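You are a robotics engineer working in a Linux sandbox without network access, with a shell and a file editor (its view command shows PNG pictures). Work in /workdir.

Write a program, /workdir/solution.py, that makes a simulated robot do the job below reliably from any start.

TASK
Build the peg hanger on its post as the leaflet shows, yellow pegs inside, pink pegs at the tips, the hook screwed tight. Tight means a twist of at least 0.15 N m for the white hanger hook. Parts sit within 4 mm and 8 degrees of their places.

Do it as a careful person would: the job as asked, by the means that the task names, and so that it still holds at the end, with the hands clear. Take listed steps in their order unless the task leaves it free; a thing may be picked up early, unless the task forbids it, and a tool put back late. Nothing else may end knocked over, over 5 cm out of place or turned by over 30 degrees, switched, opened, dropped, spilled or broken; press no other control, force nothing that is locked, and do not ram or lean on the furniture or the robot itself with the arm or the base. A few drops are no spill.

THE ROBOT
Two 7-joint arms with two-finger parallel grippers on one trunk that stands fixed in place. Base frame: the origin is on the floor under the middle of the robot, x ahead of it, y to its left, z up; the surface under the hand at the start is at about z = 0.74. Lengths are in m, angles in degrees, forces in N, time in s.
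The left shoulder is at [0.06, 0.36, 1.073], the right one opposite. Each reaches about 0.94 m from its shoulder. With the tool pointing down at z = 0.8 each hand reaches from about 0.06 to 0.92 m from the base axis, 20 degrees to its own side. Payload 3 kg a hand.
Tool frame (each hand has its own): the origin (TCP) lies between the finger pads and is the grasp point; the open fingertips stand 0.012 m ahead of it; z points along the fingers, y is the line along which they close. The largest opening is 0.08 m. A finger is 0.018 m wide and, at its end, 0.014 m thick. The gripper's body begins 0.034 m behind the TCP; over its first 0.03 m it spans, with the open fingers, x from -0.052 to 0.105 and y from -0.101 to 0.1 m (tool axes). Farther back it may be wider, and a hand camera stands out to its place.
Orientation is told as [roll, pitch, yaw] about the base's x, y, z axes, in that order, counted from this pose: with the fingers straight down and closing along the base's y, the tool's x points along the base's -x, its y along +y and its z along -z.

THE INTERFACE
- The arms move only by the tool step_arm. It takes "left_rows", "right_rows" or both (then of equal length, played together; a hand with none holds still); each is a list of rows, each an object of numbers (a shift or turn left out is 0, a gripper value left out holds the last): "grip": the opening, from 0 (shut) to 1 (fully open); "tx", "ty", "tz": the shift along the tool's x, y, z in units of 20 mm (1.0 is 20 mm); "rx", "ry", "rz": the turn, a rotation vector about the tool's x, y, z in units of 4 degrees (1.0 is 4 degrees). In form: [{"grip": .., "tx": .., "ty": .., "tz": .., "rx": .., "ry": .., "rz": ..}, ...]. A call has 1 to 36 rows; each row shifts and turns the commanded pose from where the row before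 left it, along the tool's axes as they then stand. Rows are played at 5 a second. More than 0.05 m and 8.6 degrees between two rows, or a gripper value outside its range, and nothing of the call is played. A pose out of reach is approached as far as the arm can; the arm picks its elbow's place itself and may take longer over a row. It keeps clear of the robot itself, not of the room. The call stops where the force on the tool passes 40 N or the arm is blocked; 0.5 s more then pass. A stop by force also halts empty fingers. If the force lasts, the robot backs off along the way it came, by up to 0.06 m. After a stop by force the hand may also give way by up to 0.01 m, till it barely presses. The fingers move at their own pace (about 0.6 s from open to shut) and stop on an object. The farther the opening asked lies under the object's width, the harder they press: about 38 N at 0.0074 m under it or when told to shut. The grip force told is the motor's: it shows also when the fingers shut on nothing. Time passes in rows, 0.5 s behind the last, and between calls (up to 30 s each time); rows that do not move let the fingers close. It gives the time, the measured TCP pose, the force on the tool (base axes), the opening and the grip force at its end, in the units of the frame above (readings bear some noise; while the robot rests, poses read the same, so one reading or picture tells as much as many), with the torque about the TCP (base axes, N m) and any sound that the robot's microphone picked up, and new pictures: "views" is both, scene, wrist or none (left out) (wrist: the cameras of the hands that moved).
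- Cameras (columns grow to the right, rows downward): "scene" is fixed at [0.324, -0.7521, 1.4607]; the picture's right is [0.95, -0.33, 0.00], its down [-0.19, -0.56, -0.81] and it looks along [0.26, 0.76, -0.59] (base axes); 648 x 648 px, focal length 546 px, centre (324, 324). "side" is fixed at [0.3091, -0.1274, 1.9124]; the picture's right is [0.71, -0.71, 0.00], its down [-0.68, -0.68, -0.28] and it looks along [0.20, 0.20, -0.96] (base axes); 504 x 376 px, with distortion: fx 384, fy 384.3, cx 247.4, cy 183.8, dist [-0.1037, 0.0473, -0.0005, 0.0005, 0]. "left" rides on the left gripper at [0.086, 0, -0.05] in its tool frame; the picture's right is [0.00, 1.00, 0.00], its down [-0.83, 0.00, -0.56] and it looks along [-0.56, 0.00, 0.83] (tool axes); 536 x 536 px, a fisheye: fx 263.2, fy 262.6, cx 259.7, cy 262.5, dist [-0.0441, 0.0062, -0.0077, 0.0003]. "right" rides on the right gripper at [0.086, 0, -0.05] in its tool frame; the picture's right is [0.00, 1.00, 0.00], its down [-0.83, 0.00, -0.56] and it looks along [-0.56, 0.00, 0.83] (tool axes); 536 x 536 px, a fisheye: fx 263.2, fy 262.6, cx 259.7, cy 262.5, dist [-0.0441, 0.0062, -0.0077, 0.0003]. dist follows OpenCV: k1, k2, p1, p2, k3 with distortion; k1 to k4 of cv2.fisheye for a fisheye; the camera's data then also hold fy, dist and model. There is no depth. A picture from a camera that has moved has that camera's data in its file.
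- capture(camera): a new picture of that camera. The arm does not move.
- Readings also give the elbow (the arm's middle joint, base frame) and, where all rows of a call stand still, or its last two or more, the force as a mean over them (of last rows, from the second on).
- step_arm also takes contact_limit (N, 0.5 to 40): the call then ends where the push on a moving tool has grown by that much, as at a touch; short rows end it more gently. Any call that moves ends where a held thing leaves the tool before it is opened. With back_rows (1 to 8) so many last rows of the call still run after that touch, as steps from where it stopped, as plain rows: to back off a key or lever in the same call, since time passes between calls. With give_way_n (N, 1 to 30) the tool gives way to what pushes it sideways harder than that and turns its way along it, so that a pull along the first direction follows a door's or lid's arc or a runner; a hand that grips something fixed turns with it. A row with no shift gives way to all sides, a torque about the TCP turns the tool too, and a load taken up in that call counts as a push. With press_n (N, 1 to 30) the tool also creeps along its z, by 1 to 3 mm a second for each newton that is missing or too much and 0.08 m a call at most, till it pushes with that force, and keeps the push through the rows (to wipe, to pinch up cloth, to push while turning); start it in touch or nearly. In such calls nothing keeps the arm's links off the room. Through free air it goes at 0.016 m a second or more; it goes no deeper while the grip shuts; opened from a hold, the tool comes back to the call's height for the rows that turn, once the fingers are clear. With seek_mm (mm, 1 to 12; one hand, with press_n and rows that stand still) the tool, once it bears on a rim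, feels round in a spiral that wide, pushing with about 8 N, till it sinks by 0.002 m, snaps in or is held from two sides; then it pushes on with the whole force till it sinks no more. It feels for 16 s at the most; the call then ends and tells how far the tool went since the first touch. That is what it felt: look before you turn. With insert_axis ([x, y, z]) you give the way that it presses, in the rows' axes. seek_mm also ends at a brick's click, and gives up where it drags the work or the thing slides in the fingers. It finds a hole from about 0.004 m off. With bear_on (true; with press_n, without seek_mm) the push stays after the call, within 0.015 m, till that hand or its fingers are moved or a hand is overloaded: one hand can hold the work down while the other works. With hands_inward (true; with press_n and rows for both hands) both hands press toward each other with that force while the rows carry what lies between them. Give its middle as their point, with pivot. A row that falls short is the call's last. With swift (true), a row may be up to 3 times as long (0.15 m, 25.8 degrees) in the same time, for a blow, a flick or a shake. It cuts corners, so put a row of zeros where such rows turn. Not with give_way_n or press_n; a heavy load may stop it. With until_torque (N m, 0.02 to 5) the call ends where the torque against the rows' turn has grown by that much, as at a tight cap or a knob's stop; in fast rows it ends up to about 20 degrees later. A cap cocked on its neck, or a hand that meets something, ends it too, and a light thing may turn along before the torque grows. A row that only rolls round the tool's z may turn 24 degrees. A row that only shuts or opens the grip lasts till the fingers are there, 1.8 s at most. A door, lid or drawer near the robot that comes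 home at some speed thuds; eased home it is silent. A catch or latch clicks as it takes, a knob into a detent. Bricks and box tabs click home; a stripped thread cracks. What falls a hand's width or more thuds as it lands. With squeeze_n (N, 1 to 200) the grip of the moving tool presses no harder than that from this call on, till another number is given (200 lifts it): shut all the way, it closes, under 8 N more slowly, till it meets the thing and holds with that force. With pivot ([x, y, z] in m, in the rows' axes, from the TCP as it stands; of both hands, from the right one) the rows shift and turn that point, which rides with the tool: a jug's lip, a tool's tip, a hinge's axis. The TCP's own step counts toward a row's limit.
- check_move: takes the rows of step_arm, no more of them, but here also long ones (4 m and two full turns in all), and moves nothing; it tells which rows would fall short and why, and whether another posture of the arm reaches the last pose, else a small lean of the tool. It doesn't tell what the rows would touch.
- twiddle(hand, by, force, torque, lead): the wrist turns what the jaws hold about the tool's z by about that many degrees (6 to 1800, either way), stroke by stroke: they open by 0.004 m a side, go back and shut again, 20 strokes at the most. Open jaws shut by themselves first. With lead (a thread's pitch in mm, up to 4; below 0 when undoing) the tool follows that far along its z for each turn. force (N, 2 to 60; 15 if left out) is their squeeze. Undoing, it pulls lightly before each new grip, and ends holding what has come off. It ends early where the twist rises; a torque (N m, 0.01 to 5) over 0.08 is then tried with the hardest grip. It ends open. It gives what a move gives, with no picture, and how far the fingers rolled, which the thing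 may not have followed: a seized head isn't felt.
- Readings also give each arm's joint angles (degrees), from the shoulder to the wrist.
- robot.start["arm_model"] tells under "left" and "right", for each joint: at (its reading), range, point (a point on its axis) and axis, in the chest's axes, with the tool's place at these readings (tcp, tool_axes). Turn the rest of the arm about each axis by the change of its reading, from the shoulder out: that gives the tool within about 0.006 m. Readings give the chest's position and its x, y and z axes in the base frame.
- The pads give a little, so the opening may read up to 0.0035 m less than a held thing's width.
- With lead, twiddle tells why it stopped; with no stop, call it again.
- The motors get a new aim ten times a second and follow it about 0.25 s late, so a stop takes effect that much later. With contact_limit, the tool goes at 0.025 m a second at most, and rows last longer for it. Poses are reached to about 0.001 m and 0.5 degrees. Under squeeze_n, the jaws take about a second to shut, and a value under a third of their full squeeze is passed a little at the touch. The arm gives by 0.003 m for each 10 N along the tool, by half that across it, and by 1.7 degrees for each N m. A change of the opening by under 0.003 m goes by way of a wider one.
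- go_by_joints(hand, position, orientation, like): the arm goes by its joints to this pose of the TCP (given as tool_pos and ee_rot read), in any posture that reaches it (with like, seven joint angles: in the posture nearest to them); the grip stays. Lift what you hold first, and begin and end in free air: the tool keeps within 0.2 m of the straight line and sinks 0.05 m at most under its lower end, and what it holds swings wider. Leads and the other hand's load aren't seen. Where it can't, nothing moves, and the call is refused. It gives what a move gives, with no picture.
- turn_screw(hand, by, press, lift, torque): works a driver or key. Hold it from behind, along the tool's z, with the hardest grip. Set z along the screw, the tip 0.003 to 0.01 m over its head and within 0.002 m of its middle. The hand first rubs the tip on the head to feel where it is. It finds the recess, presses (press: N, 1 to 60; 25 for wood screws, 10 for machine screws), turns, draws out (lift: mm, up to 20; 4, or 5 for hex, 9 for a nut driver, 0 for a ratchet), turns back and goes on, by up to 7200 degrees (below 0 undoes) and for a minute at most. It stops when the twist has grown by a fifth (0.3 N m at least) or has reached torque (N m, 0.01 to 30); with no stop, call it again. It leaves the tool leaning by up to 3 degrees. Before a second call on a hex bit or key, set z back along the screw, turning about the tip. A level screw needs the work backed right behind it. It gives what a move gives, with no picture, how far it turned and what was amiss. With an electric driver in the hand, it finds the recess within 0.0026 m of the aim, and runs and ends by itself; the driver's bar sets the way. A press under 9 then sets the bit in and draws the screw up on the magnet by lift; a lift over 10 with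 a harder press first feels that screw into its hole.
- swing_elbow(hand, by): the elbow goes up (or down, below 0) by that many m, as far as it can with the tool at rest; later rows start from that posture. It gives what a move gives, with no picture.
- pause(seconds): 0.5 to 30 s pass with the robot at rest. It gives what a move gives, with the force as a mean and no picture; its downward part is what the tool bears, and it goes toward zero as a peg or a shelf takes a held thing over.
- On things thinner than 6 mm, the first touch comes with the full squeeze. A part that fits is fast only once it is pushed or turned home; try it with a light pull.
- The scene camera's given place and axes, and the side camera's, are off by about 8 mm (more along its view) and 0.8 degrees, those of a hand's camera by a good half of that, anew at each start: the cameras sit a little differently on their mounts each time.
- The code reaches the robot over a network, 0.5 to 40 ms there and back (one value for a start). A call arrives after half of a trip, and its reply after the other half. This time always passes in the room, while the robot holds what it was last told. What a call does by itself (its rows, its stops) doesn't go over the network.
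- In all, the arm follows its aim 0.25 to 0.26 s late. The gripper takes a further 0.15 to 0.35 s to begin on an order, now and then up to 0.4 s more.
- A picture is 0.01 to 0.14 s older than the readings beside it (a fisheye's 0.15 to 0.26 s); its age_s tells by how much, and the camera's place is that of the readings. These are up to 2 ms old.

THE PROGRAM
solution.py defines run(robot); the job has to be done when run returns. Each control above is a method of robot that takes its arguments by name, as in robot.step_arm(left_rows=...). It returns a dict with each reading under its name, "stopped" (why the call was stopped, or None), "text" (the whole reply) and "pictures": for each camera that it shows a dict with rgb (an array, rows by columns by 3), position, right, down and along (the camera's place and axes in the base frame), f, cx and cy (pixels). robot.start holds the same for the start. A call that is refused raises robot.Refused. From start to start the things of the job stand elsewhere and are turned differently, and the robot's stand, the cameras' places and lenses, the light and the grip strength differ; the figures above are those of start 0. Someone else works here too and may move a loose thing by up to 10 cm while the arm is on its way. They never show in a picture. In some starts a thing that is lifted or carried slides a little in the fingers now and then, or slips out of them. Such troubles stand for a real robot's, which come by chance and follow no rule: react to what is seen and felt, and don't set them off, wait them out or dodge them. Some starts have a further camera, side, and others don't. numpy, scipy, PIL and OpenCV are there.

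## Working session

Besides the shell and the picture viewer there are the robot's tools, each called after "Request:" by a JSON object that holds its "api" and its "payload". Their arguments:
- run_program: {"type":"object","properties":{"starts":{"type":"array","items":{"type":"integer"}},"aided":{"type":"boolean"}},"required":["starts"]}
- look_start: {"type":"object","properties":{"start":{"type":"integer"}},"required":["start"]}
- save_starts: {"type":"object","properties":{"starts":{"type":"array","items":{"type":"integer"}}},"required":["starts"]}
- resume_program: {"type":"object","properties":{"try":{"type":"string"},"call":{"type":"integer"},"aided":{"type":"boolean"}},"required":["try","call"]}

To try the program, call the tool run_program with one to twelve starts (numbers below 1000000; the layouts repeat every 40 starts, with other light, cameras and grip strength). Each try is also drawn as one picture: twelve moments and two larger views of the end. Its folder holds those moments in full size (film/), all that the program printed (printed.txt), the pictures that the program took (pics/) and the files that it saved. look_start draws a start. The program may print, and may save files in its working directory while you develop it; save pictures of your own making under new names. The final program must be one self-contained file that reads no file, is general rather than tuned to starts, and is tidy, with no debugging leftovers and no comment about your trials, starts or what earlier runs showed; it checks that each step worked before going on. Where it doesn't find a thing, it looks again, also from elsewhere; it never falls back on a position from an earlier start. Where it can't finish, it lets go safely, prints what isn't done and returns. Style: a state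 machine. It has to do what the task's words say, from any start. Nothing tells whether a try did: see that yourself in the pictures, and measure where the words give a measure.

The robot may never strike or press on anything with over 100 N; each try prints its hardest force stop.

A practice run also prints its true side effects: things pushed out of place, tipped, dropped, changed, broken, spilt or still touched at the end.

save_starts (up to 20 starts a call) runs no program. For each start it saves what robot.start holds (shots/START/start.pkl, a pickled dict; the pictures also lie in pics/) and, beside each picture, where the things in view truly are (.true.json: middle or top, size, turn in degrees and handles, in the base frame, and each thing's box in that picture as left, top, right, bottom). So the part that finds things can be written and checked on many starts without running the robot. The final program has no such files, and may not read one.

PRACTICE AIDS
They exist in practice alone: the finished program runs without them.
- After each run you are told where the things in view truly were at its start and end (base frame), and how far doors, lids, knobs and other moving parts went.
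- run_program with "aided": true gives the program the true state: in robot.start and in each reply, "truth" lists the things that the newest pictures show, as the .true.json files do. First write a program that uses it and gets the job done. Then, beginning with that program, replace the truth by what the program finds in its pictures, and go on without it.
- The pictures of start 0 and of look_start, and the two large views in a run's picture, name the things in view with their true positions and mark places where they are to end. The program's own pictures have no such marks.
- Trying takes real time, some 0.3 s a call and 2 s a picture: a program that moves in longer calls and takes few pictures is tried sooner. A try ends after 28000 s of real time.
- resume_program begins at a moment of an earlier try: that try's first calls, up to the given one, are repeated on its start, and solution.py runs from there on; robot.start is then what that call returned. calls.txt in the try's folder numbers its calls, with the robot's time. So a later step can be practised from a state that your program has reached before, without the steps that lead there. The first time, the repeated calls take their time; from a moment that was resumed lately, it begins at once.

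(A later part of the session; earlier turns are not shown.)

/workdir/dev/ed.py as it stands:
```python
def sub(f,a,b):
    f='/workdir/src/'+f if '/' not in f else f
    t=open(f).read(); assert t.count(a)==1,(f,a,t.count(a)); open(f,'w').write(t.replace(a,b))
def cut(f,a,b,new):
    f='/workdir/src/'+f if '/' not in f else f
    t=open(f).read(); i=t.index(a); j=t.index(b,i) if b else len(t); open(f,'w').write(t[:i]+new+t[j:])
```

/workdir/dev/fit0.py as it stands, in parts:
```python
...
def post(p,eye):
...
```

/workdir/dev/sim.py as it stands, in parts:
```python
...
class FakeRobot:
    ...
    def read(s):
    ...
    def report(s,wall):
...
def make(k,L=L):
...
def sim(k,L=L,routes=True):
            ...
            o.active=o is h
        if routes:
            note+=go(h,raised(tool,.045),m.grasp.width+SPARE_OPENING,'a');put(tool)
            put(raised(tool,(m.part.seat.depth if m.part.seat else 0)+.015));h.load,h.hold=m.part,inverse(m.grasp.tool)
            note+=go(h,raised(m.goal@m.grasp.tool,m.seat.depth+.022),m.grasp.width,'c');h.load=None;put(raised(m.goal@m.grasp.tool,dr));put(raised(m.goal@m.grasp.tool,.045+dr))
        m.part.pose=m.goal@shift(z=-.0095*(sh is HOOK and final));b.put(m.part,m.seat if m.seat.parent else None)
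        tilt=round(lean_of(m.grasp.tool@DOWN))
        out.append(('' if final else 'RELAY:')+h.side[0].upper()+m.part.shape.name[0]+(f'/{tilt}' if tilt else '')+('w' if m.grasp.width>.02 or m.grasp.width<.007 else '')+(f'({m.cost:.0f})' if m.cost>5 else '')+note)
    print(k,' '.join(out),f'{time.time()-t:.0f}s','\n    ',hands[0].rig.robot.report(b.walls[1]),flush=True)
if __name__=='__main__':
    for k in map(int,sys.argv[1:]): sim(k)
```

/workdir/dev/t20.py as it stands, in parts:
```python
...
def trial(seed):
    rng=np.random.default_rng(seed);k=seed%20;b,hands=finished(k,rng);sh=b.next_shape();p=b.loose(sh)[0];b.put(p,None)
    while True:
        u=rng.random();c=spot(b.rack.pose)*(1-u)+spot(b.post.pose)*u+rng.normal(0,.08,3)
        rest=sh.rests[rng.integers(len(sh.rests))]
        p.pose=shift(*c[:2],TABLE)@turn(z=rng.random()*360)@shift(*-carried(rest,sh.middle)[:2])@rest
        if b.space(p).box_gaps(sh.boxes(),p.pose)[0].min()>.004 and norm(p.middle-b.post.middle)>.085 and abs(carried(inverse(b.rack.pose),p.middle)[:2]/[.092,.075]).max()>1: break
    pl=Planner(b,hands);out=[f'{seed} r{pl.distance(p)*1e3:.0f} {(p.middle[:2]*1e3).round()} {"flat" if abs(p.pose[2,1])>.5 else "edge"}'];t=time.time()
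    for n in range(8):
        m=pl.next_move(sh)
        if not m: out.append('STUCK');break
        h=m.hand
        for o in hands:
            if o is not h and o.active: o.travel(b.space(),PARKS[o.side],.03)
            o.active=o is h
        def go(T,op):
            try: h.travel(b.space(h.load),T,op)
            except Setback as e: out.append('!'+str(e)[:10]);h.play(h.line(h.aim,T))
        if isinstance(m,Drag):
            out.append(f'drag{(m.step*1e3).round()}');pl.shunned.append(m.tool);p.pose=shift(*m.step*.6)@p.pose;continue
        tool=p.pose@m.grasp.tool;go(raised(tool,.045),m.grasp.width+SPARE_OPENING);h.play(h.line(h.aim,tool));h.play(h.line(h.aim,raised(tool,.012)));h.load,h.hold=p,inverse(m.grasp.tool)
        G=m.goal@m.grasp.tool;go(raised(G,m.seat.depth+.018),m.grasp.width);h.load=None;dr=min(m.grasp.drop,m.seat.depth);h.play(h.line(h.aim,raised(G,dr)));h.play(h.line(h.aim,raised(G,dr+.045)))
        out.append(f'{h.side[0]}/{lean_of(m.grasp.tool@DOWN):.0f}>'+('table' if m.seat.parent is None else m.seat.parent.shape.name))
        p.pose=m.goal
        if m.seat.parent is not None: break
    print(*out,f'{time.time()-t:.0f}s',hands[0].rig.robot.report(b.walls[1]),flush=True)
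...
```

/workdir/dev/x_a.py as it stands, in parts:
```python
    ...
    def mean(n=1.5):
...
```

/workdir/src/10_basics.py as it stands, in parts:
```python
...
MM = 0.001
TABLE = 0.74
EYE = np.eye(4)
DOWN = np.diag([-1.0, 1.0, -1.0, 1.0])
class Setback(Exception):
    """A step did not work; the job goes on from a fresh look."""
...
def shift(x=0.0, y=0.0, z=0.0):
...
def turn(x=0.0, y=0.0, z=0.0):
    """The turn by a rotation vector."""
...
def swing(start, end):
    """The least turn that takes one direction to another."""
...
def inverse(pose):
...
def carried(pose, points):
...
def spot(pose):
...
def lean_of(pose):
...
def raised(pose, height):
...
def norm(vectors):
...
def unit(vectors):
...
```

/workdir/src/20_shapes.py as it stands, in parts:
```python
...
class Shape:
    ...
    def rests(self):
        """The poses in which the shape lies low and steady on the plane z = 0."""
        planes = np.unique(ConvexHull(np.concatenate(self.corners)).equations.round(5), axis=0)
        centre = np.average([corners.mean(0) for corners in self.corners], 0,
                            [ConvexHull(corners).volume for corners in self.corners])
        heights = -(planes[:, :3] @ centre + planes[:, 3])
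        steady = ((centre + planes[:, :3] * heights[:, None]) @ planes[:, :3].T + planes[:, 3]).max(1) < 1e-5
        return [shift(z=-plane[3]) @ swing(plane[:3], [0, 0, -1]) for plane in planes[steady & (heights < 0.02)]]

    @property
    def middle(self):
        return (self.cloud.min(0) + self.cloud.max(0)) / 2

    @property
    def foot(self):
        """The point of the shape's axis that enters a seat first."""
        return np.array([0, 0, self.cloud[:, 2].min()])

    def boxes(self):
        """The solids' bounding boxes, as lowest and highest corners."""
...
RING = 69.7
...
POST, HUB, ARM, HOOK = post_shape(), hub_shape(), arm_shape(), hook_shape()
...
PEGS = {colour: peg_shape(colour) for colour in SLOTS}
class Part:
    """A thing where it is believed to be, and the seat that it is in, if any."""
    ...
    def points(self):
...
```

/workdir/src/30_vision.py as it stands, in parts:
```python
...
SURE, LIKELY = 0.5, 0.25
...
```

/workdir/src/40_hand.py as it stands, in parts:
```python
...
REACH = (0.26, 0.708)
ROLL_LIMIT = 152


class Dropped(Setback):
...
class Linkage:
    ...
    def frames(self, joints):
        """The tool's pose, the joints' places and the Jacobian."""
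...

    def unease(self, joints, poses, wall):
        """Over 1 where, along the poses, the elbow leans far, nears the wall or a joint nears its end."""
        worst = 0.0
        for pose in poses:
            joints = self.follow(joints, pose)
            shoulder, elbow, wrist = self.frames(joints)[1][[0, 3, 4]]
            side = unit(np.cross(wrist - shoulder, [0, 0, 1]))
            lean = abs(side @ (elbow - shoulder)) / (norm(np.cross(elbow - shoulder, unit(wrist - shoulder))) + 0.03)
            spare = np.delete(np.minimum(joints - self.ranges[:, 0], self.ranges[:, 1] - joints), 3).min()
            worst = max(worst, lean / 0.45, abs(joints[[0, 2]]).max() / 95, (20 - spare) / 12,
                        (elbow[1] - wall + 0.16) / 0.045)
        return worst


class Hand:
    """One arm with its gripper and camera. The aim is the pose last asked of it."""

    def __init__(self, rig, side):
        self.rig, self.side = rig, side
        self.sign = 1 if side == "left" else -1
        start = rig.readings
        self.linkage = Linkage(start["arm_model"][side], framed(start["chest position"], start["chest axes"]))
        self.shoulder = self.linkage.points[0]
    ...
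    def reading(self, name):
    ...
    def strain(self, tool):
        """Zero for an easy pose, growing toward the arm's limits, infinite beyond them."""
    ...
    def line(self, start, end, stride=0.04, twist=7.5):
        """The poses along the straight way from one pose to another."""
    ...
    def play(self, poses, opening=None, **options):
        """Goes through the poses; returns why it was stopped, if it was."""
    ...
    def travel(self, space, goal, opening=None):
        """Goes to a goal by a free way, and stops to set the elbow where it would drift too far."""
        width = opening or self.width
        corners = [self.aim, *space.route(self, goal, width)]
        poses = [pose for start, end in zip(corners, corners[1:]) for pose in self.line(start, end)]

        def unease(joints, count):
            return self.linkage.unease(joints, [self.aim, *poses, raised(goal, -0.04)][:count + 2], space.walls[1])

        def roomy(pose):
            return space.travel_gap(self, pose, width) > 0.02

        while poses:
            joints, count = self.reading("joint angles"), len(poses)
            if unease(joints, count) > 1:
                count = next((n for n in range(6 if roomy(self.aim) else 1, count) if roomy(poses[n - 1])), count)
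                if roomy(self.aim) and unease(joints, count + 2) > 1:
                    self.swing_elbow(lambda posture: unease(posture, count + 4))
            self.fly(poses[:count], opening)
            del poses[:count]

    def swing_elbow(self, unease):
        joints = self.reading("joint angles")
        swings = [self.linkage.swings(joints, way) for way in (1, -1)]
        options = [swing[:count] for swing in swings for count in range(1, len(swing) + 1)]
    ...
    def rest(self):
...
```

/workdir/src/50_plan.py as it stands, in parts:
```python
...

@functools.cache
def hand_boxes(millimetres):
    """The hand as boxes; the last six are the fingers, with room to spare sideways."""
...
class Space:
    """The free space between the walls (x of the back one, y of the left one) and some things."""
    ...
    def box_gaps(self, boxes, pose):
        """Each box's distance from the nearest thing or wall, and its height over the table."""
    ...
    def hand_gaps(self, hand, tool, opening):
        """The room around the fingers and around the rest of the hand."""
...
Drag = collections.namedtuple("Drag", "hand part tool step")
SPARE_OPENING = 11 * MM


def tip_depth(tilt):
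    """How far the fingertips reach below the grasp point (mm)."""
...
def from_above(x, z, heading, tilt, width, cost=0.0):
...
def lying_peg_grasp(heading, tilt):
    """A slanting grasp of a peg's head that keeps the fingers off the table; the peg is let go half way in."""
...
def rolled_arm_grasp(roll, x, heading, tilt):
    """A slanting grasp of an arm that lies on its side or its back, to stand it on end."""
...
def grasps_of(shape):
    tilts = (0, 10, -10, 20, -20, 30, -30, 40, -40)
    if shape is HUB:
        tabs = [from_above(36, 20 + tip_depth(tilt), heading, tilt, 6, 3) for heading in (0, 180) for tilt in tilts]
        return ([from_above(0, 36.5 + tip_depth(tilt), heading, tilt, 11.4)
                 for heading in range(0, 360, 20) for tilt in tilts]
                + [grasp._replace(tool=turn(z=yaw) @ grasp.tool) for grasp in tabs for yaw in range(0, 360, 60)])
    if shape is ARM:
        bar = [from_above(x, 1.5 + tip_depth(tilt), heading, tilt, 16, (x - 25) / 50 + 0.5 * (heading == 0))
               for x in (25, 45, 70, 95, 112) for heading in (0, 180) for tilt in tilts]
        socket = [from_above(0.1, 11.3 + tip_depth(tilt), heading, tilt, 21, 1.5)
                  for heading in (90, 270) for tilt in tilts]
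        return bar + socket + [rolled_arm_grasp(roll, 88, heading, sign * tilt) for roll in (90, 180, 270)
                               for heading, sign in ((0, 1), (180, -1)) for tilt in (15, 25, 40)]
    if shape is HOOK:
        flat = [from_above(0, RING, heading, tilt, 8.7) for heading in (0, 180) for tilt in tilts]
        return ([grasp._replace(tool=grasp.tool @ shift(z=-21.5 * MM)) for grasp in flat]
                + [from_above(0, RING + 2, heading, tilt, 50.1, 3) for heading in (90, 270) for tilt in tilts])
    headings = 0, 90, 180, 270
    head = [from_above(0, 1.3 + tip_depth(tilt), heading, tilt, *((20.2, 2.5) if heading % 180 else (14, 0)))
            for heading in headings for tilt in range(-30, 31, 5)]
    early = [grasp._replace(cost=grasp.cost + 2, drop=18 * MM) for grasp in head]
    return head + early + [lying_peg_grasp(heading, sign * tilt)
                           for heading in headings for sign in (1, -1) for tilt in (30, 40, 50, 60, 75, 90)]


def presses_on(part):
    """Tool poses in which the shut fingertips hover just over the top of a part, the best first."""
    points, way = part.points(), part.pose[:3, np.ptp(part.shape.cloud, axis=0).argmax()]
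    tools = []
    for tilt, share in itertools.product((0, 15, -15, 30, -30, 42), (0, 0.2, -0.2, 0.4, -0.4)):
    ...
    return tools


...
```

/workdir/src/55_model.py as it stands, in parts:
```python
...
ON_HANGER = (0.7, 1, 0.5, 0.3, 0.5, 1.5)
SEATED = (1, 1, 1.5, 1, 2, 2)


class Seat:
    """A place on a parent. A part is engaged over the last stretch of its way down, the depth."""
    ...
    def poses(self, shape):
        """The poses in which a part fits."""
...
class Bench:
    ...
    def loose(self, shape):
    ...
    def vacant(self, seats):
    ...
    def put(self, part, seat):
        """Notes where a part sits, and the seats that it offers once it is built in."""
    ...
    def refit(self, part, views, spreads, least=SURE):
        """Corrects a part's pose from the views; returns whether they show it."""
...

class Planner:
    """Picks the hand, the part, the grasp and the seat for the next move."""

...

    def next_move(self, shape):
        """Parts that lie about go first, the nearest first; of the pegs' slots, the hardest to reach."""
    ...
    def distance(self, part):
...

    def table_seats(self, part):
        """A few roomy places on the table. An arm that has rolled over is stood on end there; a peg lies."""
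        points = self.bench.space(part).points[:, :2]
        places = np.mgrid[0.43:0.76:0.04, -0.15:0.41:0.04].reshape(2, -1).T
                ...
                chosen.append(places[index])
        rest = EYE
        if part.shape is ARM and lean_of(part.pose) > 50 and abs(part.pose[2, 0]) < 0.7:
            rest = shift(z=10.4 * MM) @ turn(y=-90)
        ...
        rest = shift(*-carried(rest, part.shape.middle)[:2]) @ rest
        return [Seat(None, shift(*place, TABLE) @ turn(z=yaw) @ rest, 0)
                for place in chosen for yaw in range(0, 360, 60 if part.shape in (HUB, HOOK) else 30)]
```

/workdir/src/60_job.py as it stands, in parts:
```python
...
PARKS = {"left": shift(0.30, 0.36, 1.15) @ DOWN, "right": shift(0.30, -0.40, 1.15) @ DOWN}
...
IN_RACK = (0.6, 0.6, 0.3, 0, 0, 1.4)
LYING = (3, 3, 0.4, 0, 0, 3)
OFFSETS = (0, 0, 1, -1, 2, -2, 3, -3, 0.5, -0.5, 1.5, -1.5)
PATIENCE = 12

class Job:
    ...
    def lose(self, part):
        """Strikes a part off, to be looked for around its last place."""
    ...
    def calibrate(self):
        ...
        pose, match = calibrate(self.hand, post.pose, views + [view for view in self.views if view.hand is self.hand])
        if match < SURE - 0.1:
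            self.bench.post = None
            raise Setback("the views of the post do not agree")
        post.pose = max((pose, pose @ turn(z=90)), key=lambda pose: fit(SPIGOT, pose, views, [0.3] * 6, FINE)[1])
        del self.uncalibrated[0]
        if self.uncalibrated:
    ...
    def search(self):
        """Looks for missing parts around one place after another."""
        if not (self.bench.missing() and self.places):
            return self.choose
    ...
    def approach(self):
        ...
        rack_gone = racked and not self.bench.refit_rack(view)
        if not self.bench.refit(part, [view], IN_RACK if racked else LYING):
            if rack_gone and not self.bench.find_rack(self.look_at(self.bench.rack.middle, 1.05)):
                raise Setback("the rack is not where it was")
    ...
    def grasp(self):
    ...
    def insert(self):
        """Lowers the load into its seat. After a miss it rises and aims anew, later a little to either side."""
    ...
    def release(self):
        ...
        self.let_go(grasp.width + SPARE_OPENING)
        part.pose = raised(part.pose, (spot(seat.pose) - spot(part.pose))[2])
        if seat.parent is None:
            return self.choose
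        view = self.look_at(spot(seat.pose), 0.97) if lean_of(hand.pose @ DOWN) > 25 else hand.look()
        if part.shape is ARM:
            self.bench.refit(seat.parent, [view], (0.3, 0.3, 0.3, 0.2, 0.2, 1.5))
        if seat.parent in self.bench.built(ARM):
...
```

```bash
cd /workdir/dev; cat > /tmp/e.py <<'E'
from ed import *
sub('50_plan.py','''    early = [grasp._replace(cost=grasp.cost + 2, drop=18 * MM) for grasp in head]
''','''    early = [grasp._replace(cost=grasp.cost + drop / 9, drop=drop * MM) for grasp in head for drop in (18, 36)]
''')
cut('50_plan.py','''@functools.cache
def grasps_of(shape):''','def presses_on','''def all_round(shape, grasps, step):
    """The grasps turned in steps about the shape's axis, but for those in which the hand would hit the shape."""
    space = Space(np.full(2, np.inf), [Part(shape, EYE)])
    turned = [grasp._replace(tool=turn(z=yaw) @ grasp.tool) for grasp in grasps for yaw in range(0, 360, step)]
    return [grasp for grasp in turned
            if space.box_gaps(hand_boxes(round((grasp.width + SPARE_OPENING) / MM)), grasp.tool)[0].min() > 0]


def hub_grasps():
    """By the pin or by a tab; from the side for a hub that lies upside down."""
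    pin = [from_above(0, 36.5 + tip_depth(tilt), 0, tilt, 11.4) for tilt in TILTS]
    tabs = [from_above(36, 20 + tip_depth(tilt), heading, tilt, 6, 3) for heading in (0, 180) for tilt in TILTS]
    sideways = [from_above(42, 20 + tip_depth(tilt), heading, sign * tilt, 6, 3)
                for heading, sign in ((0, -1), (180, 1)) for tilt in (80, 90)]
    return all_round(HUB, pin, 20) + all_round(HUB, tabs + sideways, 60)


def arm_grasps():
    bar = [from_above(x, 1.5 + tip_depth(tilt), heading, tilt, 16, (x - 25) / 50 + 0.5 * (heading == 0))
           for x in (25, 45, 70, 95, 112) for heading in (0, 180) for tilt in TILTS]
    socket = [from_above(0.1, 11.3 + tip_depth(tilt), heading, tilt, 21, 1.5)
              for heading in (90, 270) for tilt in TILTS]
    return bar + socket + [rolled_arm_grasp(roll, 88, heading, sign * tilt) for roll in (90, 180, 270)
                           for heading, sign in ((0, 1), (180, -1)) for tilt in (15, 25, 40)]


def hook_grasps():
    """By the ring's wire or across the ring; by the boss for a hook that lies on its side."""
    steep = -95, -80, -65, 65, 80, 95
    wire = [from_above(0, RING, 0, tilt, 8.7) for tilt in TILTS + steep]
    wire = [grasp._replace(tool=grasp.tool @ shift(z=-21.5 * MM)) for grasp in wire]
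    ring = [from_above(0, RING + 2, 90, tilt, 50.1, 3) for tilt in TILTS + steep]
    boss = [from_above(0, 6 + tip_depth(tilt), 0, tilt, 30) for tilt in (-76, -64, 64, 76)]
    return all_round(HOOK, wire + ring, 180) + all_round(HOOK, boss, 20)


def peg_grasps():
    """By the head. For a slot with little room, the peg is let go before it is home."""
    headings = 0, 90, 180, 270
    head = [from_above(0, 1.3 + tip_depth(tilt), heading, tilt, *((20.2, 2.5) if heading % 180 else (14, 0)))
            for heading in headings for tilt in range(-30, 31, 5)]
    early = [grasp._replace(cost=grasp.cost + drop / 9, drop=drop * MM) for grasp in head for drop in (18, 36)]
    return head + early + [lying_peg_grasp(heading, sign * tilt)
                           for heading in headings for sign in (1, -1) for tilt in (30, 40, 50, 60, 75, 90)]


@functools.cache
def grasps_of(shape):
    return {HUB: hub_grasps, ARM: arm_grasps, HOOK: hook_grasps}.get(shape, peg_grasps)()


''')
sub('50_plan.py','SPARE_OPENING = 11 * MM\n','SPARE_OPENING = 11 * MM\nTILTS = 0, 10, -10, 20, -20, 30, -30, 40, -40\n')
E
python - <<'E'
import sys;sys.path.insert(0,'/workdir/dev');exec(open('/tmp/e.py').read())
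from lib import *
import collections
for sh in (HUB,HOOK):
    c=collections.Counter((round(g.width*1e3),round(lean_of(g.tool@DOWN)),int(np.sign(g.tool[2,0].round(3)))) for g in grasps_of(sh));print(sh.name,len(grasps_of(sh)),sorted(c.items()))
for sh in (HUB,HOOK,ARM,PEGS['pink']):
    planes=np.unique(ConvexHull(np.concatenate(sh.corners)).equations.round(5),axis=0)
    centre=np.average([c.mean(0) for c in sh.corners],0,[ConvexHull(c).volume for c in sh.corners])
    h=-(planes[:,:3]@centre+planes[:,3]);st=((centre+planes[:,:3]*h[:,None])@planes[:,:3].T+planes[:,3]).max(1)<1e-5
    print(sh.name,(centre*1e3).round(1),[(round(x*1e3,1),round(np.degrees(np.arccos(-p[2]))),round(np.degrees(np.arctan2(p[1],p[0])))) for x,p in sorted(zip(h[st],planes[st].tolist()))][:22])
E
grep -h "  grip " ../runs/02[24]*/log.txt | awk '{print $(NF-3)}' | head -0; grep -h "  grip " ../runs/02[24]*/log.txt | sed 's/.*grip //' | awk '{printf "%.4f\n",$1}' | sort | uniq -c | awk '{printf "%s:%s ",$2,$1}'
```

```text
hub 258 [((6, 0, 0), 12), ((6, 10, -1), 12), ((6, 10, 1), 12), ((6, 20, -1), 12), ((6, 20, 1), 12), ((6, 30, -1), 12), ((6, 30, 1), 12), ((6, 40, -1), 6), ((6, 40, 1), 6), ((11, 0, 0), 18), ((11, 10, -1), 18), ((11, 10, 1), 18), ((11, 20, -1), 18), ((11, 20, 1), 18), ((11, 30, -1), 18), ((11, 30, 1), 18), ((11, 40, -1), 18), ((11, 40, 1), 18)]
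hook 90 [((9, 0, 0), 2), ((9, 10, -1), 2), ((9, 10, 1), 2), ((9, 20, -1), 2), ((9, 20, 1), 2), ((9, 30, -1), 2), ((9, 30, 1), 2), ((9, 40, -1), 2), ((9, 40, 1), 2), ((9, 65, -1), 2), ((9, 65, 1), 2), ((9, 80, -1), 2), ((9, 80, 1), 2), ((9, 95, -1), 2), ((9, 95, 1), 2), ((30, 64, -1), 12), ((30, 64, 1), 18), ((50, 0, 0), 2), ((50, 10, -1), 2), ((50, 10, 1), 2), ((50, 20, -1), 2), ((50, 20, 1), 2), ((50, 30, -1), 2), ((50, 30, 1), 2), ((50, 40, -1), 2), ((50, 40, 1), 2), ((50, 65, -1), 2), ((50, 65, 1), 2), ((50, 80, -1), 2), ((50, 80, 1), 2), ((50, 95, -1), 2), ((50, 95, 1), 2)]
hub [-0.   0.  11.2] [(np.float64(11.2), 0, 0), (np.float64(37.5), 155, -150), (np.float64(37.5), 155, 150), (np.float64(37.5), 155, -90), (np.float64(37.5), 155, 90), (np.float64(37.5), 155, -30), (np.float64(37.5), 155, 30), (np.float64(38.0), 158, 180), (np.float64(38.0), 158, -120), (np.float64(38.0), 158, 120), (np.float64(38.0), 158, -60), (np.float64(38.0), 158, 60), (np.float64(38.0), 158, 0), (np.float64(38.8), 180, 0), (np.float64(48.7), 113, 120), (np.float64(48.7), 113, -120), (np.float64(48.7), 113, -60), (np.float64(48.7), 113, 60), (np.float64(48.7), 112, 118), (np.float64(48.7), 112, -118), (np.float64(48.7), 112, -62), (np.float64(48.7), 112, 62)]
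hook [-0.2  0.  12.1] [(np.float64(12.1), 0, 0), (np.float64(37.3), 115, 96), (np.float64(37.3), 115, -96), (np.float64(37.3), 115, 84), (np.float64(37.3), 115, -84), (np.float64(37.3), 115, -85), (np.float64(37.3), 115, 85), (np.float64(37.4), 115, 91), (np.float64(37.4), 115, -91), (np.float64(37.6), 114, 107), (np.float64(37.6), 114, -107), (np.float64(37.6), 114, -107), (np.float64(37.6), 114, 107), (np.float64(37.7), 114, 73), (np.float64(37.7), 114, -73), (np.float64(38.2), 113, -118), (np.float64(38.2), 113, 118), (np.float64(39.4), 110, -141), (np.float64(39.4), 110, 141), (np.float64(39.7), 110, 39), (np.float64(39.7), 110, -39), (np.float64(39.9), 108, -152)]
arm [47.9  0.   6.3] [(np.float64(6.3), 0, -180), (np.float64(8.0), 90, -90), (np.float64(8.0), 90, 90), (np.float64(10.2), 175, 0), (np.float64(58.3), 90, 180), (np.float64(74.1), 90, 0)]
pink peg [  0.    0.  -17.3] [(np.float64(6.2), 87, -90), (np.float64(6.2), 87, 90), (np.float64(8.7), 85, 180), (np.float64(8.7), 85, 0), (np.float64(26.9), 180, 0), (np.float64(40.7), 0, -180)]
0.0056:1 0.0078:1 0.0080:2 0.0081:1 0.0082:2 0.0083:3 0.0084:1 0.0085:2 0.0086:3 0.0092:1 0.0102:3 0.0103:5 0.0104:1 0.0105:2 0.0106:4 0.0107:2 0.0126:1 0.0127:7 0.0128:4 0.0129:16 0.0130:23 0.0131:45 0.0132:23 0.0133:30 0.0134:23 0.0135:9 0.0136:2 0.0137:1 0.0148:2 0.0149:5 0.0150:17 0.0151:15 0.0152:21 0.0153:12 0.0154:14 0.0155:11 0.0156:1 0.0157:2 0.0158:2 0.0198:1 0.0199:9 0.0200:7 0.0201:3 0.0202:5 0.0203:1 0.0204:2 0.0491:1 0.0495:2 
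```

```bash
cd /workdir/dev; cat > /tmp/e.py <<'E'
from ed import *
sub('50_plan.py','from_above(42, 20 + tip_depth(tilt), heading','from_above(42, 22 + tip_depth(tilt), heading')
sub('50_plan.py','''    boss = [from_above(0, 6 + tip_depth(tilt), 0, tilt, 30) for tilt in (-76, -64, 64, 76)]
''','''    boss = [from_above(-3 * np.sign(tilt), 7.5 + tip_depth(tilt), 0, tilt, 30) for tilt in (-72, -64, 64, 72)]
''')
cut('20_shapes.py','''        steady = ((centre''','''    @property
    def middle(self):
        return (self.cloud''','''        steady = ((centre + planes[:, :3] * heights[:, None]) @ planes[:, :3].T + planes[:, 3]).max(1) < 1e-5
        rests = []
        for index in np.argsort(heights):
            alike = [carried(turn(z=yaw), -planes[index, :3]) for yaw in range(0, 360, self.period)]
            known = any(rest[2, :3] @ up > 0.8 for rest in rests for up in alike)
            if steady[index] and heights[index] < 3.4 * heights.min() and not known:
                rests.append(shift(z=-planes[index, 3]) @ swing(planes[index, :3], [0, 0, -1]))
        return rests

''')
E
python - <<'E'
import sys;sys.path.insert(0,'/workdir/dev');exec(open('/tmp/e.py').read())
from lib import *
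import collections
for sh in (HUB,HOOK):
    c=collections.Counter((round(g.width*1e3),round(lean_of(g.tool@DOWN)),int(np.sign(g.tool[2,0].round(3)))) for g in grasps_of(sh) if lean_of(g.tool@DOWN)>45);print(sh.name,len(grasps_of(sh)),sorted(c.items()))
print([(g.tool[:3,3]*1e3).round(1).tolist()+g.tool[:3,2].round(2).tolist() for g in grasps_of(HOOK) if g.width==.03][:2])
for sh in (HUB,HOOK,ARM,PEGS['pink']): print(sh.name,[r[2,:3].round(2).tolist() for r in sh.rests])
E
grep -n "rests" ../src/*.py
```

```text
hub 258 []
hook 119 [((9, 65, -1), 2), ((9, 65, 1), 2), ((9, 80, -1), 2), ((9, 80, 1), 2), ((9, 95, -1), 2), ((9, 95, 1), 2), ((30, 64, -1), 8), ((30, 64, 1), 15), ((30, 72, -1), 18), ((30, 72, 1), 18), ((50, 65, -1), 2), ((50, 65, 1), 2), ((50, 80, -1), 2), ((50, 80, 1), 2), ((50, 95, -1), 2), ((50, 95, 1), 2)]
[[3.0, 0.0, 20.2, 0.95, 0.0, -0.31], [2.8, 1.0, 20.2, 0.89, 0.33, -0.31]]
hub [[0.0, 0.0, 1.0], [0.37, -0.21, -0.91]]
hook [[0.0, 0.0, 1.0], [0.09, -0.9, -0.42], [0.09, 0.9, -0.42], [0.73, -0.6, -0.34], [0.73, 0.6, -0.34], [-0.73, -0.6, -0.34], [-0.73, 0.6, -0.34]]
arm [[0.0, 0.0, 1.0], [0.0, 1.0, 0.0], [0.0, -1.0, 0.0], [-0.09, 0.0, -1.0]]
pink peg [[0.0, 1.0, 0.05], [1.0, 0.0, 0.08]]
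../src/20_shapes.py:100:    def rests(self):
../src/20_shapes.py:107:        rests = []
../src/20_shapes.py:110:            known = any(rest[2, :3] @ up > 0.8 for rest in rests for up in alike)
../src/20_shapes.py:112:                rests.append(shift(z=-planes[index, 3]) @ swing(planes[index, :3], [0, 0, -1]))
../src/20_shapes.py:113:        return rests
../src/30_vision.py:264:def search(view, shape, low, high, others=(), rests=(EYE,), level=TABLE, most=1):
../src/30_vision.py:276:        merit, pose = best_pose(view, chart, shape, chart.points[row, column], rests, others)
../src/30_vision.py:284:def best_pose(view, chart, shape, seed, rests, others):
../src/30_vision.py:290:    for rest in rests:
../src/30_vision.py:297:        if len(tried) == 2 + 2 * len(rests) or score < max(0.2, 0.7 * guesses[0][0]):
../src/30_vision.py:371:    """The poses near this one in which the shape rests on a plane at one of the levels."""
../src/30_vision.py:373:    for rest, level in itertools.product(shape.rests, levels):
../src/30_vision.py:384:    A pose that rests on one of the levels is preferred to one that leans on something.
../src/30_vision.py:388:    resting = [pose for view in views for _, pose in search(view, shape, low, high, things, shape.rests)]
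../src/55_model.py:375:            rest = max(part.shape.rests, key=lambda rest: rest[2, :3] @ part.pose[2, :3])
```

```bash
cd /workdir/dev; cat > /tmp/e.py <<'E'
from ed import *
sub('50_plan.py','for heading, sign in ((0, -1), (180, 1)) for tilt in (80, 90)]','for heading, sign in ((0, 1), (180, -1)) for tilt in (80, 90)]')
sub('50_plan.py','from_above(42, 22 + tip_depth(tilt), heading','from_above(42, 21 + tip_depth(tilt), heading')
sub('50_plan.py','from_above(-3 * np.sign(tilt), 7.5 + tip_depth(tilt), 0, tilt, 30) for tilt in (-72, -64, 64, 72)','from_above(4 * np.sign(tilt), 6.5 + tip_depth(tilt), 0, tilt, 30) for tilt in (-78, -66, 66, 78)')
cut('20_shapes.py','''        rests = []
''','''    @property
    def middle(self):
        return (self.cloud''','''        return [shift(z=-plane[3]) @ swing(plane[:3], [0, 0, -1]) for plane in planes[steady & (heights < 0.02)]]

''')
cut('55_model.py','''    def table_seats(self, part):''','''        points = self.bench.space(part).points[:, :2]''','''    def table_seats(self, part):
        """A few roomy places on the table."""
''')
cut('55_model.py','''        rest = EYE
        if part.shape is ARM''','''        return [Seat(None, shift(*place, TABLE)''','''        rest = setting_down(part)
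        rest = shift(*-carried(rest, part.shape.middle)[:2]) @ rest
''')
sub('55_model.py','for place in chosen for yaw in range(0, 360, 60 if part.shape in (HUB, HOOK) else 30)]','for place in chosen for yaw in range(0, 360, 30)]')
sub('55_model.py','''class Planner:
''','''def tipped(part):
    return part.shape in (HUB, HOOK) and lean_of(part.pose) > ASLANT - 10


def setting_down(part):
    """How a part is put on the table.

    A peg lies, and an arm that has rolled over is stood on end. A hub or a hook that has
    tipped over is turned back far enough to settle upright by itself.
    """
    if part.shape in PEGS.values():
        return max(part.shape.rests, key=lambda rest: rest[2, :3] @ part.pose[2, :3])
    if part.shape is ARM and lean_of(part.pose) > 50 and abs(part.pose[2, 0]) < 0.7:
        return shift(z=10.4 * MM) @ turn(y=-90)
    if tipped(part):
        pose = turn(*unit(np.cross(part.pose[:3, 2], [0, 0, 1])) * (lean_of(part.pose) - ASLANT)) @ part.pose
        return raised(pose, -carried(pose, part.shape.cloud)[:, 2].min())
    return EYE


class Planner:
''')
sub('55_model.py','SEATED = (1, 1, 1.5, 1, 2, 2)\n','SEATED = (1, 1, 1.5, 1, 2, 2)\nASLANT = 45\n')
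sub('60_job.py','''        part.pose = raised(part.pose, (spot(seat.pose) - spot(part.pose))[2])
        if seat.parent is None:
            return self.choose
''','''        part.pose = raised(part.pose, (spot(seat.pose) - spot(part.pose))[2])
        if seat.parent is None:
            if tipped(part):
                self.lose(part)
            return self.search
''')
sub('60_job.py','''        if not self.bench.refit(part, [view], IN_RACK if racked else LYING):
''','''        if not any(self.bench.refit(part, [view], spreads) for spreads in ([IN_RACK] if racked else [LYING, LEANING])):
''')
sub('60_job.py','LYING = (3, 3, 0.4, 0, 0, 3)\n','LYING = (3, 3, 0.4, 0, 0, 3)\nLEANING = (3, 3, 2, 4, 4, 4)\n')
sub('60_job.py','''        if match < SURE - 0.1:
            raise Setback(f"the {part.shape.name} sits badly in the fingers")
''','''        if match < SURE - 0.1:
            if seat.parent is None:
                return goal @ inverse(hand.hold)
            raise Setback(f"the {part.shape.name} sits badly in the fingers")
''')
cut('40_hand.py','''    def unease(self, joints, poses, wall):''','''class Hand:''','''    def postures(self, joints, poses):
        return list(itertools.accumulate(poses, self.follow, initial=joints))[1:]

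    def elbow(self, joints):
        return self.frames(joints)[1][3]

    def unease(self, joints, wall):
        """Over 1 where the elbow leans far or nears the wall, or where a joint nears its end."""
        shoulder, elbow, wrist = self.frames(joints)[1][[0, 3, 4]]
        side = unit(np.cross(wrist - shoulder, [0, 0, 1]))
        lean = abs(side @ (elbow - shoulder)) / (norm(np.cross(elbow - shoulder, unit(wrist - shoulder))) + 0.03)
        spare = np.delete(np.minimum(joints - self.ranges[:, 0], self.ranges[:, 1] - joints), 3).min()
        return max(lean / 0.45, abs(joints[[0, 2]]).max() / 95, (20 - spare) / 12, (elbow[1] - wall + 0.16) / 0.045)


''')
sub('40_hand.py','''            return self.linkage.unease(joints, [self.aim, *poses, raised(goal, -0.04)][:count + 2], space.walls[1])
''','''            way = [self.aim, *poses, raised(goal, -0.04)][:count + 2]
            return max(self.linkage.unease(posture, space.walls[1]) for posture in self.linkage.postures(joints, way))
''')
sub('40_hand.py','''                    self.swing_elbow(lambda posture: unease(posture, count + 4))
            self.fly''','''                    self.swing_elbow(lambda posture: unease(posture, count + 4))
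                ahead = self.linkage.postures(self.reading("joint angles"), poses[:count])
                limit = max(space.walls[1] - ELBOW_ROOM, self.linkage.elbow(joints)[1] + 5 * MM)
                count = next((n for n, posture in enumerate(ahead) if self.linkage.elbow(posture)[1] > limit), count)
                if not count:
                    raise Setback("the elbow would come too near the wall")
            self.fly''')
sub('40_hand.py','ROLL_LIMIT = 152\n','ROLL_LIMIT = 152\nELBOW_ROOM = 0.11\n')
sub('60_job.py','''        """Looks for missing parts around one place after another."""
''','''        """Looks for missing parts around one place after another."""
''')
E
python - <<'E'
import sys;sys.path.insert(0,'/workdir/dev');exec(open('/tmp/e.py').read())
from lib import *
import collections
for sh in (HUB,HOOK):
    c=collections.Counter((round(g.width*1e3),round(lean_of(g.tool@DOWN)),int(np.sign(g.tool[2,0].round(3)))) for g in grasps_of(sh) if lean_of(g.tool@DOWN)>45);print(sh.name,len(grasps_of(sh)),sorted(c.items()))
E
cat > t28.py <<'E'
# tipped hooks and hubs at random places: can the planner right them?
from sim import *
def trial(seed):
    rng=np.random.default_rng(seed);k=seed%20;b,hands=make(k);sh=(HOOK,HUB)[seed%3==2]
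    if sh is HOOK:
        for s_ in (HUB,ARM):
            for p in b.loose(s_): s=b.vacant(b.seats[s_])[0];p.pose=s.pose;b.put(p,s)
    p=b.loose(sh)[0];start=spot(p.pose).copy()
    while True:
        u=rng.uniform(.3,1);c=start*(1-u)+spot(b.post.pose)*u+rng.normal(0,.06,3)
        P=turn(z=rng.random()*360)@turn(x=115 if sh is HOOK else 155)@turn(z=rng.choice([0,180])+rng.normal(0,15) if sh is HOOK else 0)
        P=shift(*c[:2]-carried(P,sh.middle)[:2],TABLE-carried(P,sh.cloud)[:,2].min())@P;p.pose=P
        if b.space(p).box_gaps(sh.boxes(),P)[0].min()>.001 and norm((p.middle-b.post.middle)[:2])>.085 and abs(carried(inverse(b.rack.pose),p.middle)[:2]/[.092,.075]).max()>1: break
    pl=Planner(b,hands);out=[f'{seed} {sh.name} r{pl.distance(p)*1e3:.0f} {(p.middle[:2]*1e3).round()} az{np.degrees(np.arctan2(P[1,2],P[0,2])):.0f}'];t=time.time()
    for n in range(8):
        m=pl.next_move(sh)
        if not m: out.append('STUCK');break
        h=m.hand
        for o in hands:
            if o is not h and o.active: o.travel(b.space(),PARKS[o.side],.03)
            o.active=o is h
        def go(T,op):
            try: h.travel(b.space(h.load),T,op)
            except Setback as e: out.append('!'+str(e)[:10]);h.play(h.line(h.aim,T))
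        if isinstance(m,Drag):
            out.append(f'drag{(m.step*1e3).round()}');pl.shunned.append(m.tool);p.pose=shift(*m.step*.6)@p.pose;continue
        tool=p.pose@m.grasp.tool;go(raised(tool,.045),m.grasp.width+SPARE_OPENING);h.play(h.line(h.aim,tool));h.play(h.line(h.aim,raised(tool,.012)));h.load,h.hold=p,inverse(m.grasp.tool)
        G=m.goal@m.grasp.tool;go(raised(G,m.seat.depth+.018),m.grasp.width);h.load=None;h.play(h.line(h.aim,G));h.play(h.line(h.aim,raised(G,.045)))
        out.append(f'{h.side[0]}/w{m.grasp.width*1e3:.0f}/{lean_of(tool@DOWN):.0f}-{lean_of(G@DOWN):.0f}>'+('table' if m.seat.parent is None else m.seat.parent.shape.name))
        break
    print(*out,f'{time.time()-t:.0f}s',hands[0].rig.robot.report(b.walls[1])[:60],flush=True)
if __name__=="__main__":
    for s in range(int(sys.argv[1]),int(sys.argv[2])): trial(s)
E
export OMP_NUM_THREADS=1 OPENBLAS_NUM_THREADS=1; (timeout 500 python t28.py 0 12 > g1.txt 2>&1 &) ; timeout 500 python t28.py 12 24 > g2.txt 2>&1; sleep 15; cat g1.txt g2.txt | cut -c1-170
```

```text
hub 282 [((6, 80, -1), 6), ((6, 80, 1), 6), ((6, 90, -1), 6), ((6, 90, 1), 6)]
hook 96 [((9, 65, -1), 2), ((9, 65, 1), 2), ((9, 80, -1), 2), ((9, 80, 1), 2), ((9, 95, -1), 2), ((9, 95, 1), 2), ((30, 66, -1), 18), ((30, 66, 1), 18), ((50, 65, -1), 2), ((50, 65, 1), 2), ((50, 80, -1), 2), ((50, 80, 1), 2), ((50, 95, -1), 2), ((50, 95, 1), 2)]
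0 hook r398 [ 861. -194.] az132 !no free wa r/w30/50-22>table 6s  |l wall 268 sw 2 q1 3 marg 38 err 0 |r sw 7 q1 58 marg 30 e
1 hook r128 [819.  83.] az22 drag[-49. -49.] drag[-40.   0.] drag[-15. -37.] drag[ -0. -40.] drag[ 0. 40.] drag[ -0. -40.] drag[ 0. 40.] drag[ -0. -40.] 44s  |l wall 636 
2 hub r98 [642. -47.] az126 drag[-37.  15.] drag[-28.  28.] drag[ 15. -37.] drag[-15.  37.] drag[ 15. -37.] drag[-15.  37.] drag[ 15. -37.] drag[-15.  37.] 86s  |l wall 5
3 hook r143 [660. -93.] az143 drag[ 0. 40.] drag[-15. -37.] drag[ 0. 40.] drag[ -0. -40.] drag[15. 37.] drag[-15. -37.] drag[15. 37.] drag[28. 28.] 74s  |l wall 536 sw 0 
4 hook r142 [741. -38.] az82 drag[-100.    0.] drag[-100.    0.] drag[-100.    0.] drag[-100.    0.] drag[-65. -27.] !no free wa l/w30/49-21>table 42s  |l wall 210 sw 9 q
5 hub r85 [587.   5.] az-83 drag[-100.    0.] drag[-70.   0.] drag[-40.   0.] drag[-37. -15.] drag[-15.  37.] drag[ -0. -40.] drag[ 0. 40.] drag[ -0. -40.] 82s  |l wall 5
6 hook r311 [ 838. -205.] az153 drag[-37.  15.] !no free wa r/w30/49-21>table 12s  |l wall 164 sw 4 q1 6 marg 38 err 0 |r sw 18 q1 20 marg 39 
7 hook r129 [761. -69.] az18 drag[-27. -65.] drag[-37. -15.] drag[-71.  71.] drag[-28.  28.] drag[-100.    0.] drag[-100.    0.] drag[-100.    0.] drag[-70.   0.] 58s  |l
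8 hub r112 [695.  -7.] az-157 drag[ 38. -92.] drag[ 27. -65.] drag[ -0. -40.] drag[ 28. -28.] drag[ -0. -40.] drag[ 0. 40.] drag[ -0. -40.] drag[ 0. 40.] 83s  |l wall 214
12 hook r194 [741. -27.] az105 drag[ 38. -92.] drag[-15. -37.] !no free wa r/w30/49-21>table 19s  |l wall 268 sw 3 q1 6 marg 38 err 0 |r sw 30 q1 33 marg 28 
13 hook r169 [544. 128.] az-62 drag[-65. -27.] drag[-40.   0.] !no free wa l/w30/52-25>table 25s  |l wall 255 sw 13 q1 22 marg 18 err 0 |r sw 12 q1 9 marg 38
14 hub r114 [705. -54.] az151 drag[ 38. -92.] drag[ 28. -28.] drag[ 15. -37.] drag[-40.   0.] drag[40.  0.] drag[-40.   0.] drag[40.  0.] drag[-40.   0.] 88s  |l wall 132
15 hook r182 [ 775. -120.] az116 drag[-49.  49.] drag[-100.    0.] drag[-92.  38.] drag[-92.  38.] drag[-65.  27.] drag[-40.   0.] !no free wa r/w30/49-21>table 54s  |l w
16 hook r115 [756.  86.] az134 drag[-38. -92.] drag[-92. -38.] drag[-65. -27.] drag[-92.  38.] drag[-100.    0.] drag[-65. -27.] drag[-40.   0.] !no free wa !the left h l
17 hub r115 [598.  53.] az-84 drag[-92. -38.] drag[-100.    0.] drag[-37. -15.] drag[-28. -28.] drag[-37.  15.] drag[ 37. -15.] drag[-37.  15.] drag[ 37. -15.] 71s  |l wa
18 hook r123 [618. -66.] az-101 drag[-100.    0.] drag[-40.   0.] !no free wa r/w30/49-21>table 31s  |l wall 146 sw 8 q1 12 marg 38 err 0 |r sw 11 q1 21 marg 31
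19 hook r194 [853. -31.] az22 drag[-38. -92.] drag[-71.  71.] drag[-92. -38.] drag[-100.    0.] drag[-100.    0.] drag[-92.  38.] drag[-100.    0.] drag[-40.   0.] 53s  |
20 hub r191 [744. -22.] az-91 drag[ -0. -40.] drag[-15.  37.] drag[ -0. -40.] drag[ 0. 40.] drag[ -0. -40.] drag[ 0. 40.] drag[ -0. -40.] drag[ 0. 40.] 51s  |l wall 268 s
```

```bash
cd /workdir/dev; export OMP_NUM_THREADS=1 OPENBLAS_NUM_THREADS=1; cat > t29.py <<'E'
from sim import *
b,hands=make(0);pl=Planner(b,hands)
for sh,lean in ((HOOK,115),(HUB,155)):
  p=b.loose(sh)[0]
  for az in (0,90,180,270):
    P=turn(z=az)@turn(x=lean);p.pose=P=shift(*[.5,.0]-carried(P,sh.middle)[:2],TABLE-carried(P,sh.cloud)[:,2].min())@P
    b.parts=[p];b.rack=None;sp=b.space(p);o=[]
    for h in hands:
        G=[g for g in grasps_of(sh) if h.strain(P@g.tool)<np.inf]
        gaps=[(round(g.width*1e3),round(lean_of(P@g.tool@DOWN)),*np.round(np.array(sp.hand_gaps(h,P@g.tool,g.width+SPARE_OPENING))*1e3)) for g in G]
        o.append(sorted(gaps,key=lambda g:-min(g[2:]))[:3])
    print(sh.name,az,np.array(o[0]).tolist(),np.array(o[1]).tolist(),'load boxes',(sp.box_gaps(sh.boxes(),P)[1].min()*1e3).round())
  b,hands=make(0)
E
python t29.py | cut -c1-250
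```

```text
hook 0 [[30.0, 50.0, 17.0, 20.0], [30.0, 50.0, 17.0, 20.0], [50.0, 20.0, -3.0, 30.0]] [[30.0, 50.0, 17.0, 20.0], [30.0, 50.0, 17.0, 20.0], [50.0, 50.0, -3.0, -3.0]] load boxes -0.0
hook 90 [[30.0, 50.0, 17.0, 20.0], [30.0, 50.0, 17.0, 20.0], [50.0, 20.0, -3.0, 30.0]] [[30.0, 50.0, 17.0, 20.0], [30.0, 50.0, 17.0, 20.0], [50.0, 20.0, -3.0, 30.0]] load boxes -0.0
hook 180 [[30.0, 50.0, 17.0, 20.0], [30.0, 50.0, 17.0, 20.0], [50.0, 50.0, -3.0, -3.0]] [[30.0, 50.0, 17.0, 20.0], [30.0, 50.0, 17.0, 20.0], [50.0, 20.0, -3.0, 30.0]] load boxes -0.0
hook 270 [[30.0, 50.0, 17.0, 20.0], [30.0, 50.0, 17.0, 20.0], [50.0, 20.0, -3.0, 30.0]] [[30.0, 50.0, 17.0, 20.0], [30.0, 50.0, 17.0, 20.0], [50.0, 20.0, -3.0, 30.0]] load boxes -0.0
hub 0 [[6.0, 69.0, 17.0, -4.0]] [[6.0, 69.0, 17.0, -4.0], [6.0, 69.0, 17.0, -4.0], [6.0, 69.0, 17.0, -56.0]] load boxes -0.0
hub 90 [[6.0, 69.0, 17.0, -12.0], [6.0, 69.0, 17.0, -56.0]] [[6.0, 69.0, 17.0, -4.0], [6.0, 69.0, 17.0, -56.0]] load boxes -0.0
hub 180 [[6.0, 69.0, 17.0, -4.0], [6.0, 69.0, 17.0, -4.0], [6.0, 69.0, 17.0, -56.0]] [[6.0, 69.0, 17.0, -4.0]] load boxes -0.0
hub 270 [[6.0, 69.0, 17.0, -4.0], [6.0, 69.0, 17.0, -4.0], [6.0, 69.0, 17.0, -56.0]] [[6.0, 69.0, 17.0, -4.0], [6.0, 69.0, 17.0, -4.0], [6.0, 69.0, 17.0, -56.0]] load boxes -0.0
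```

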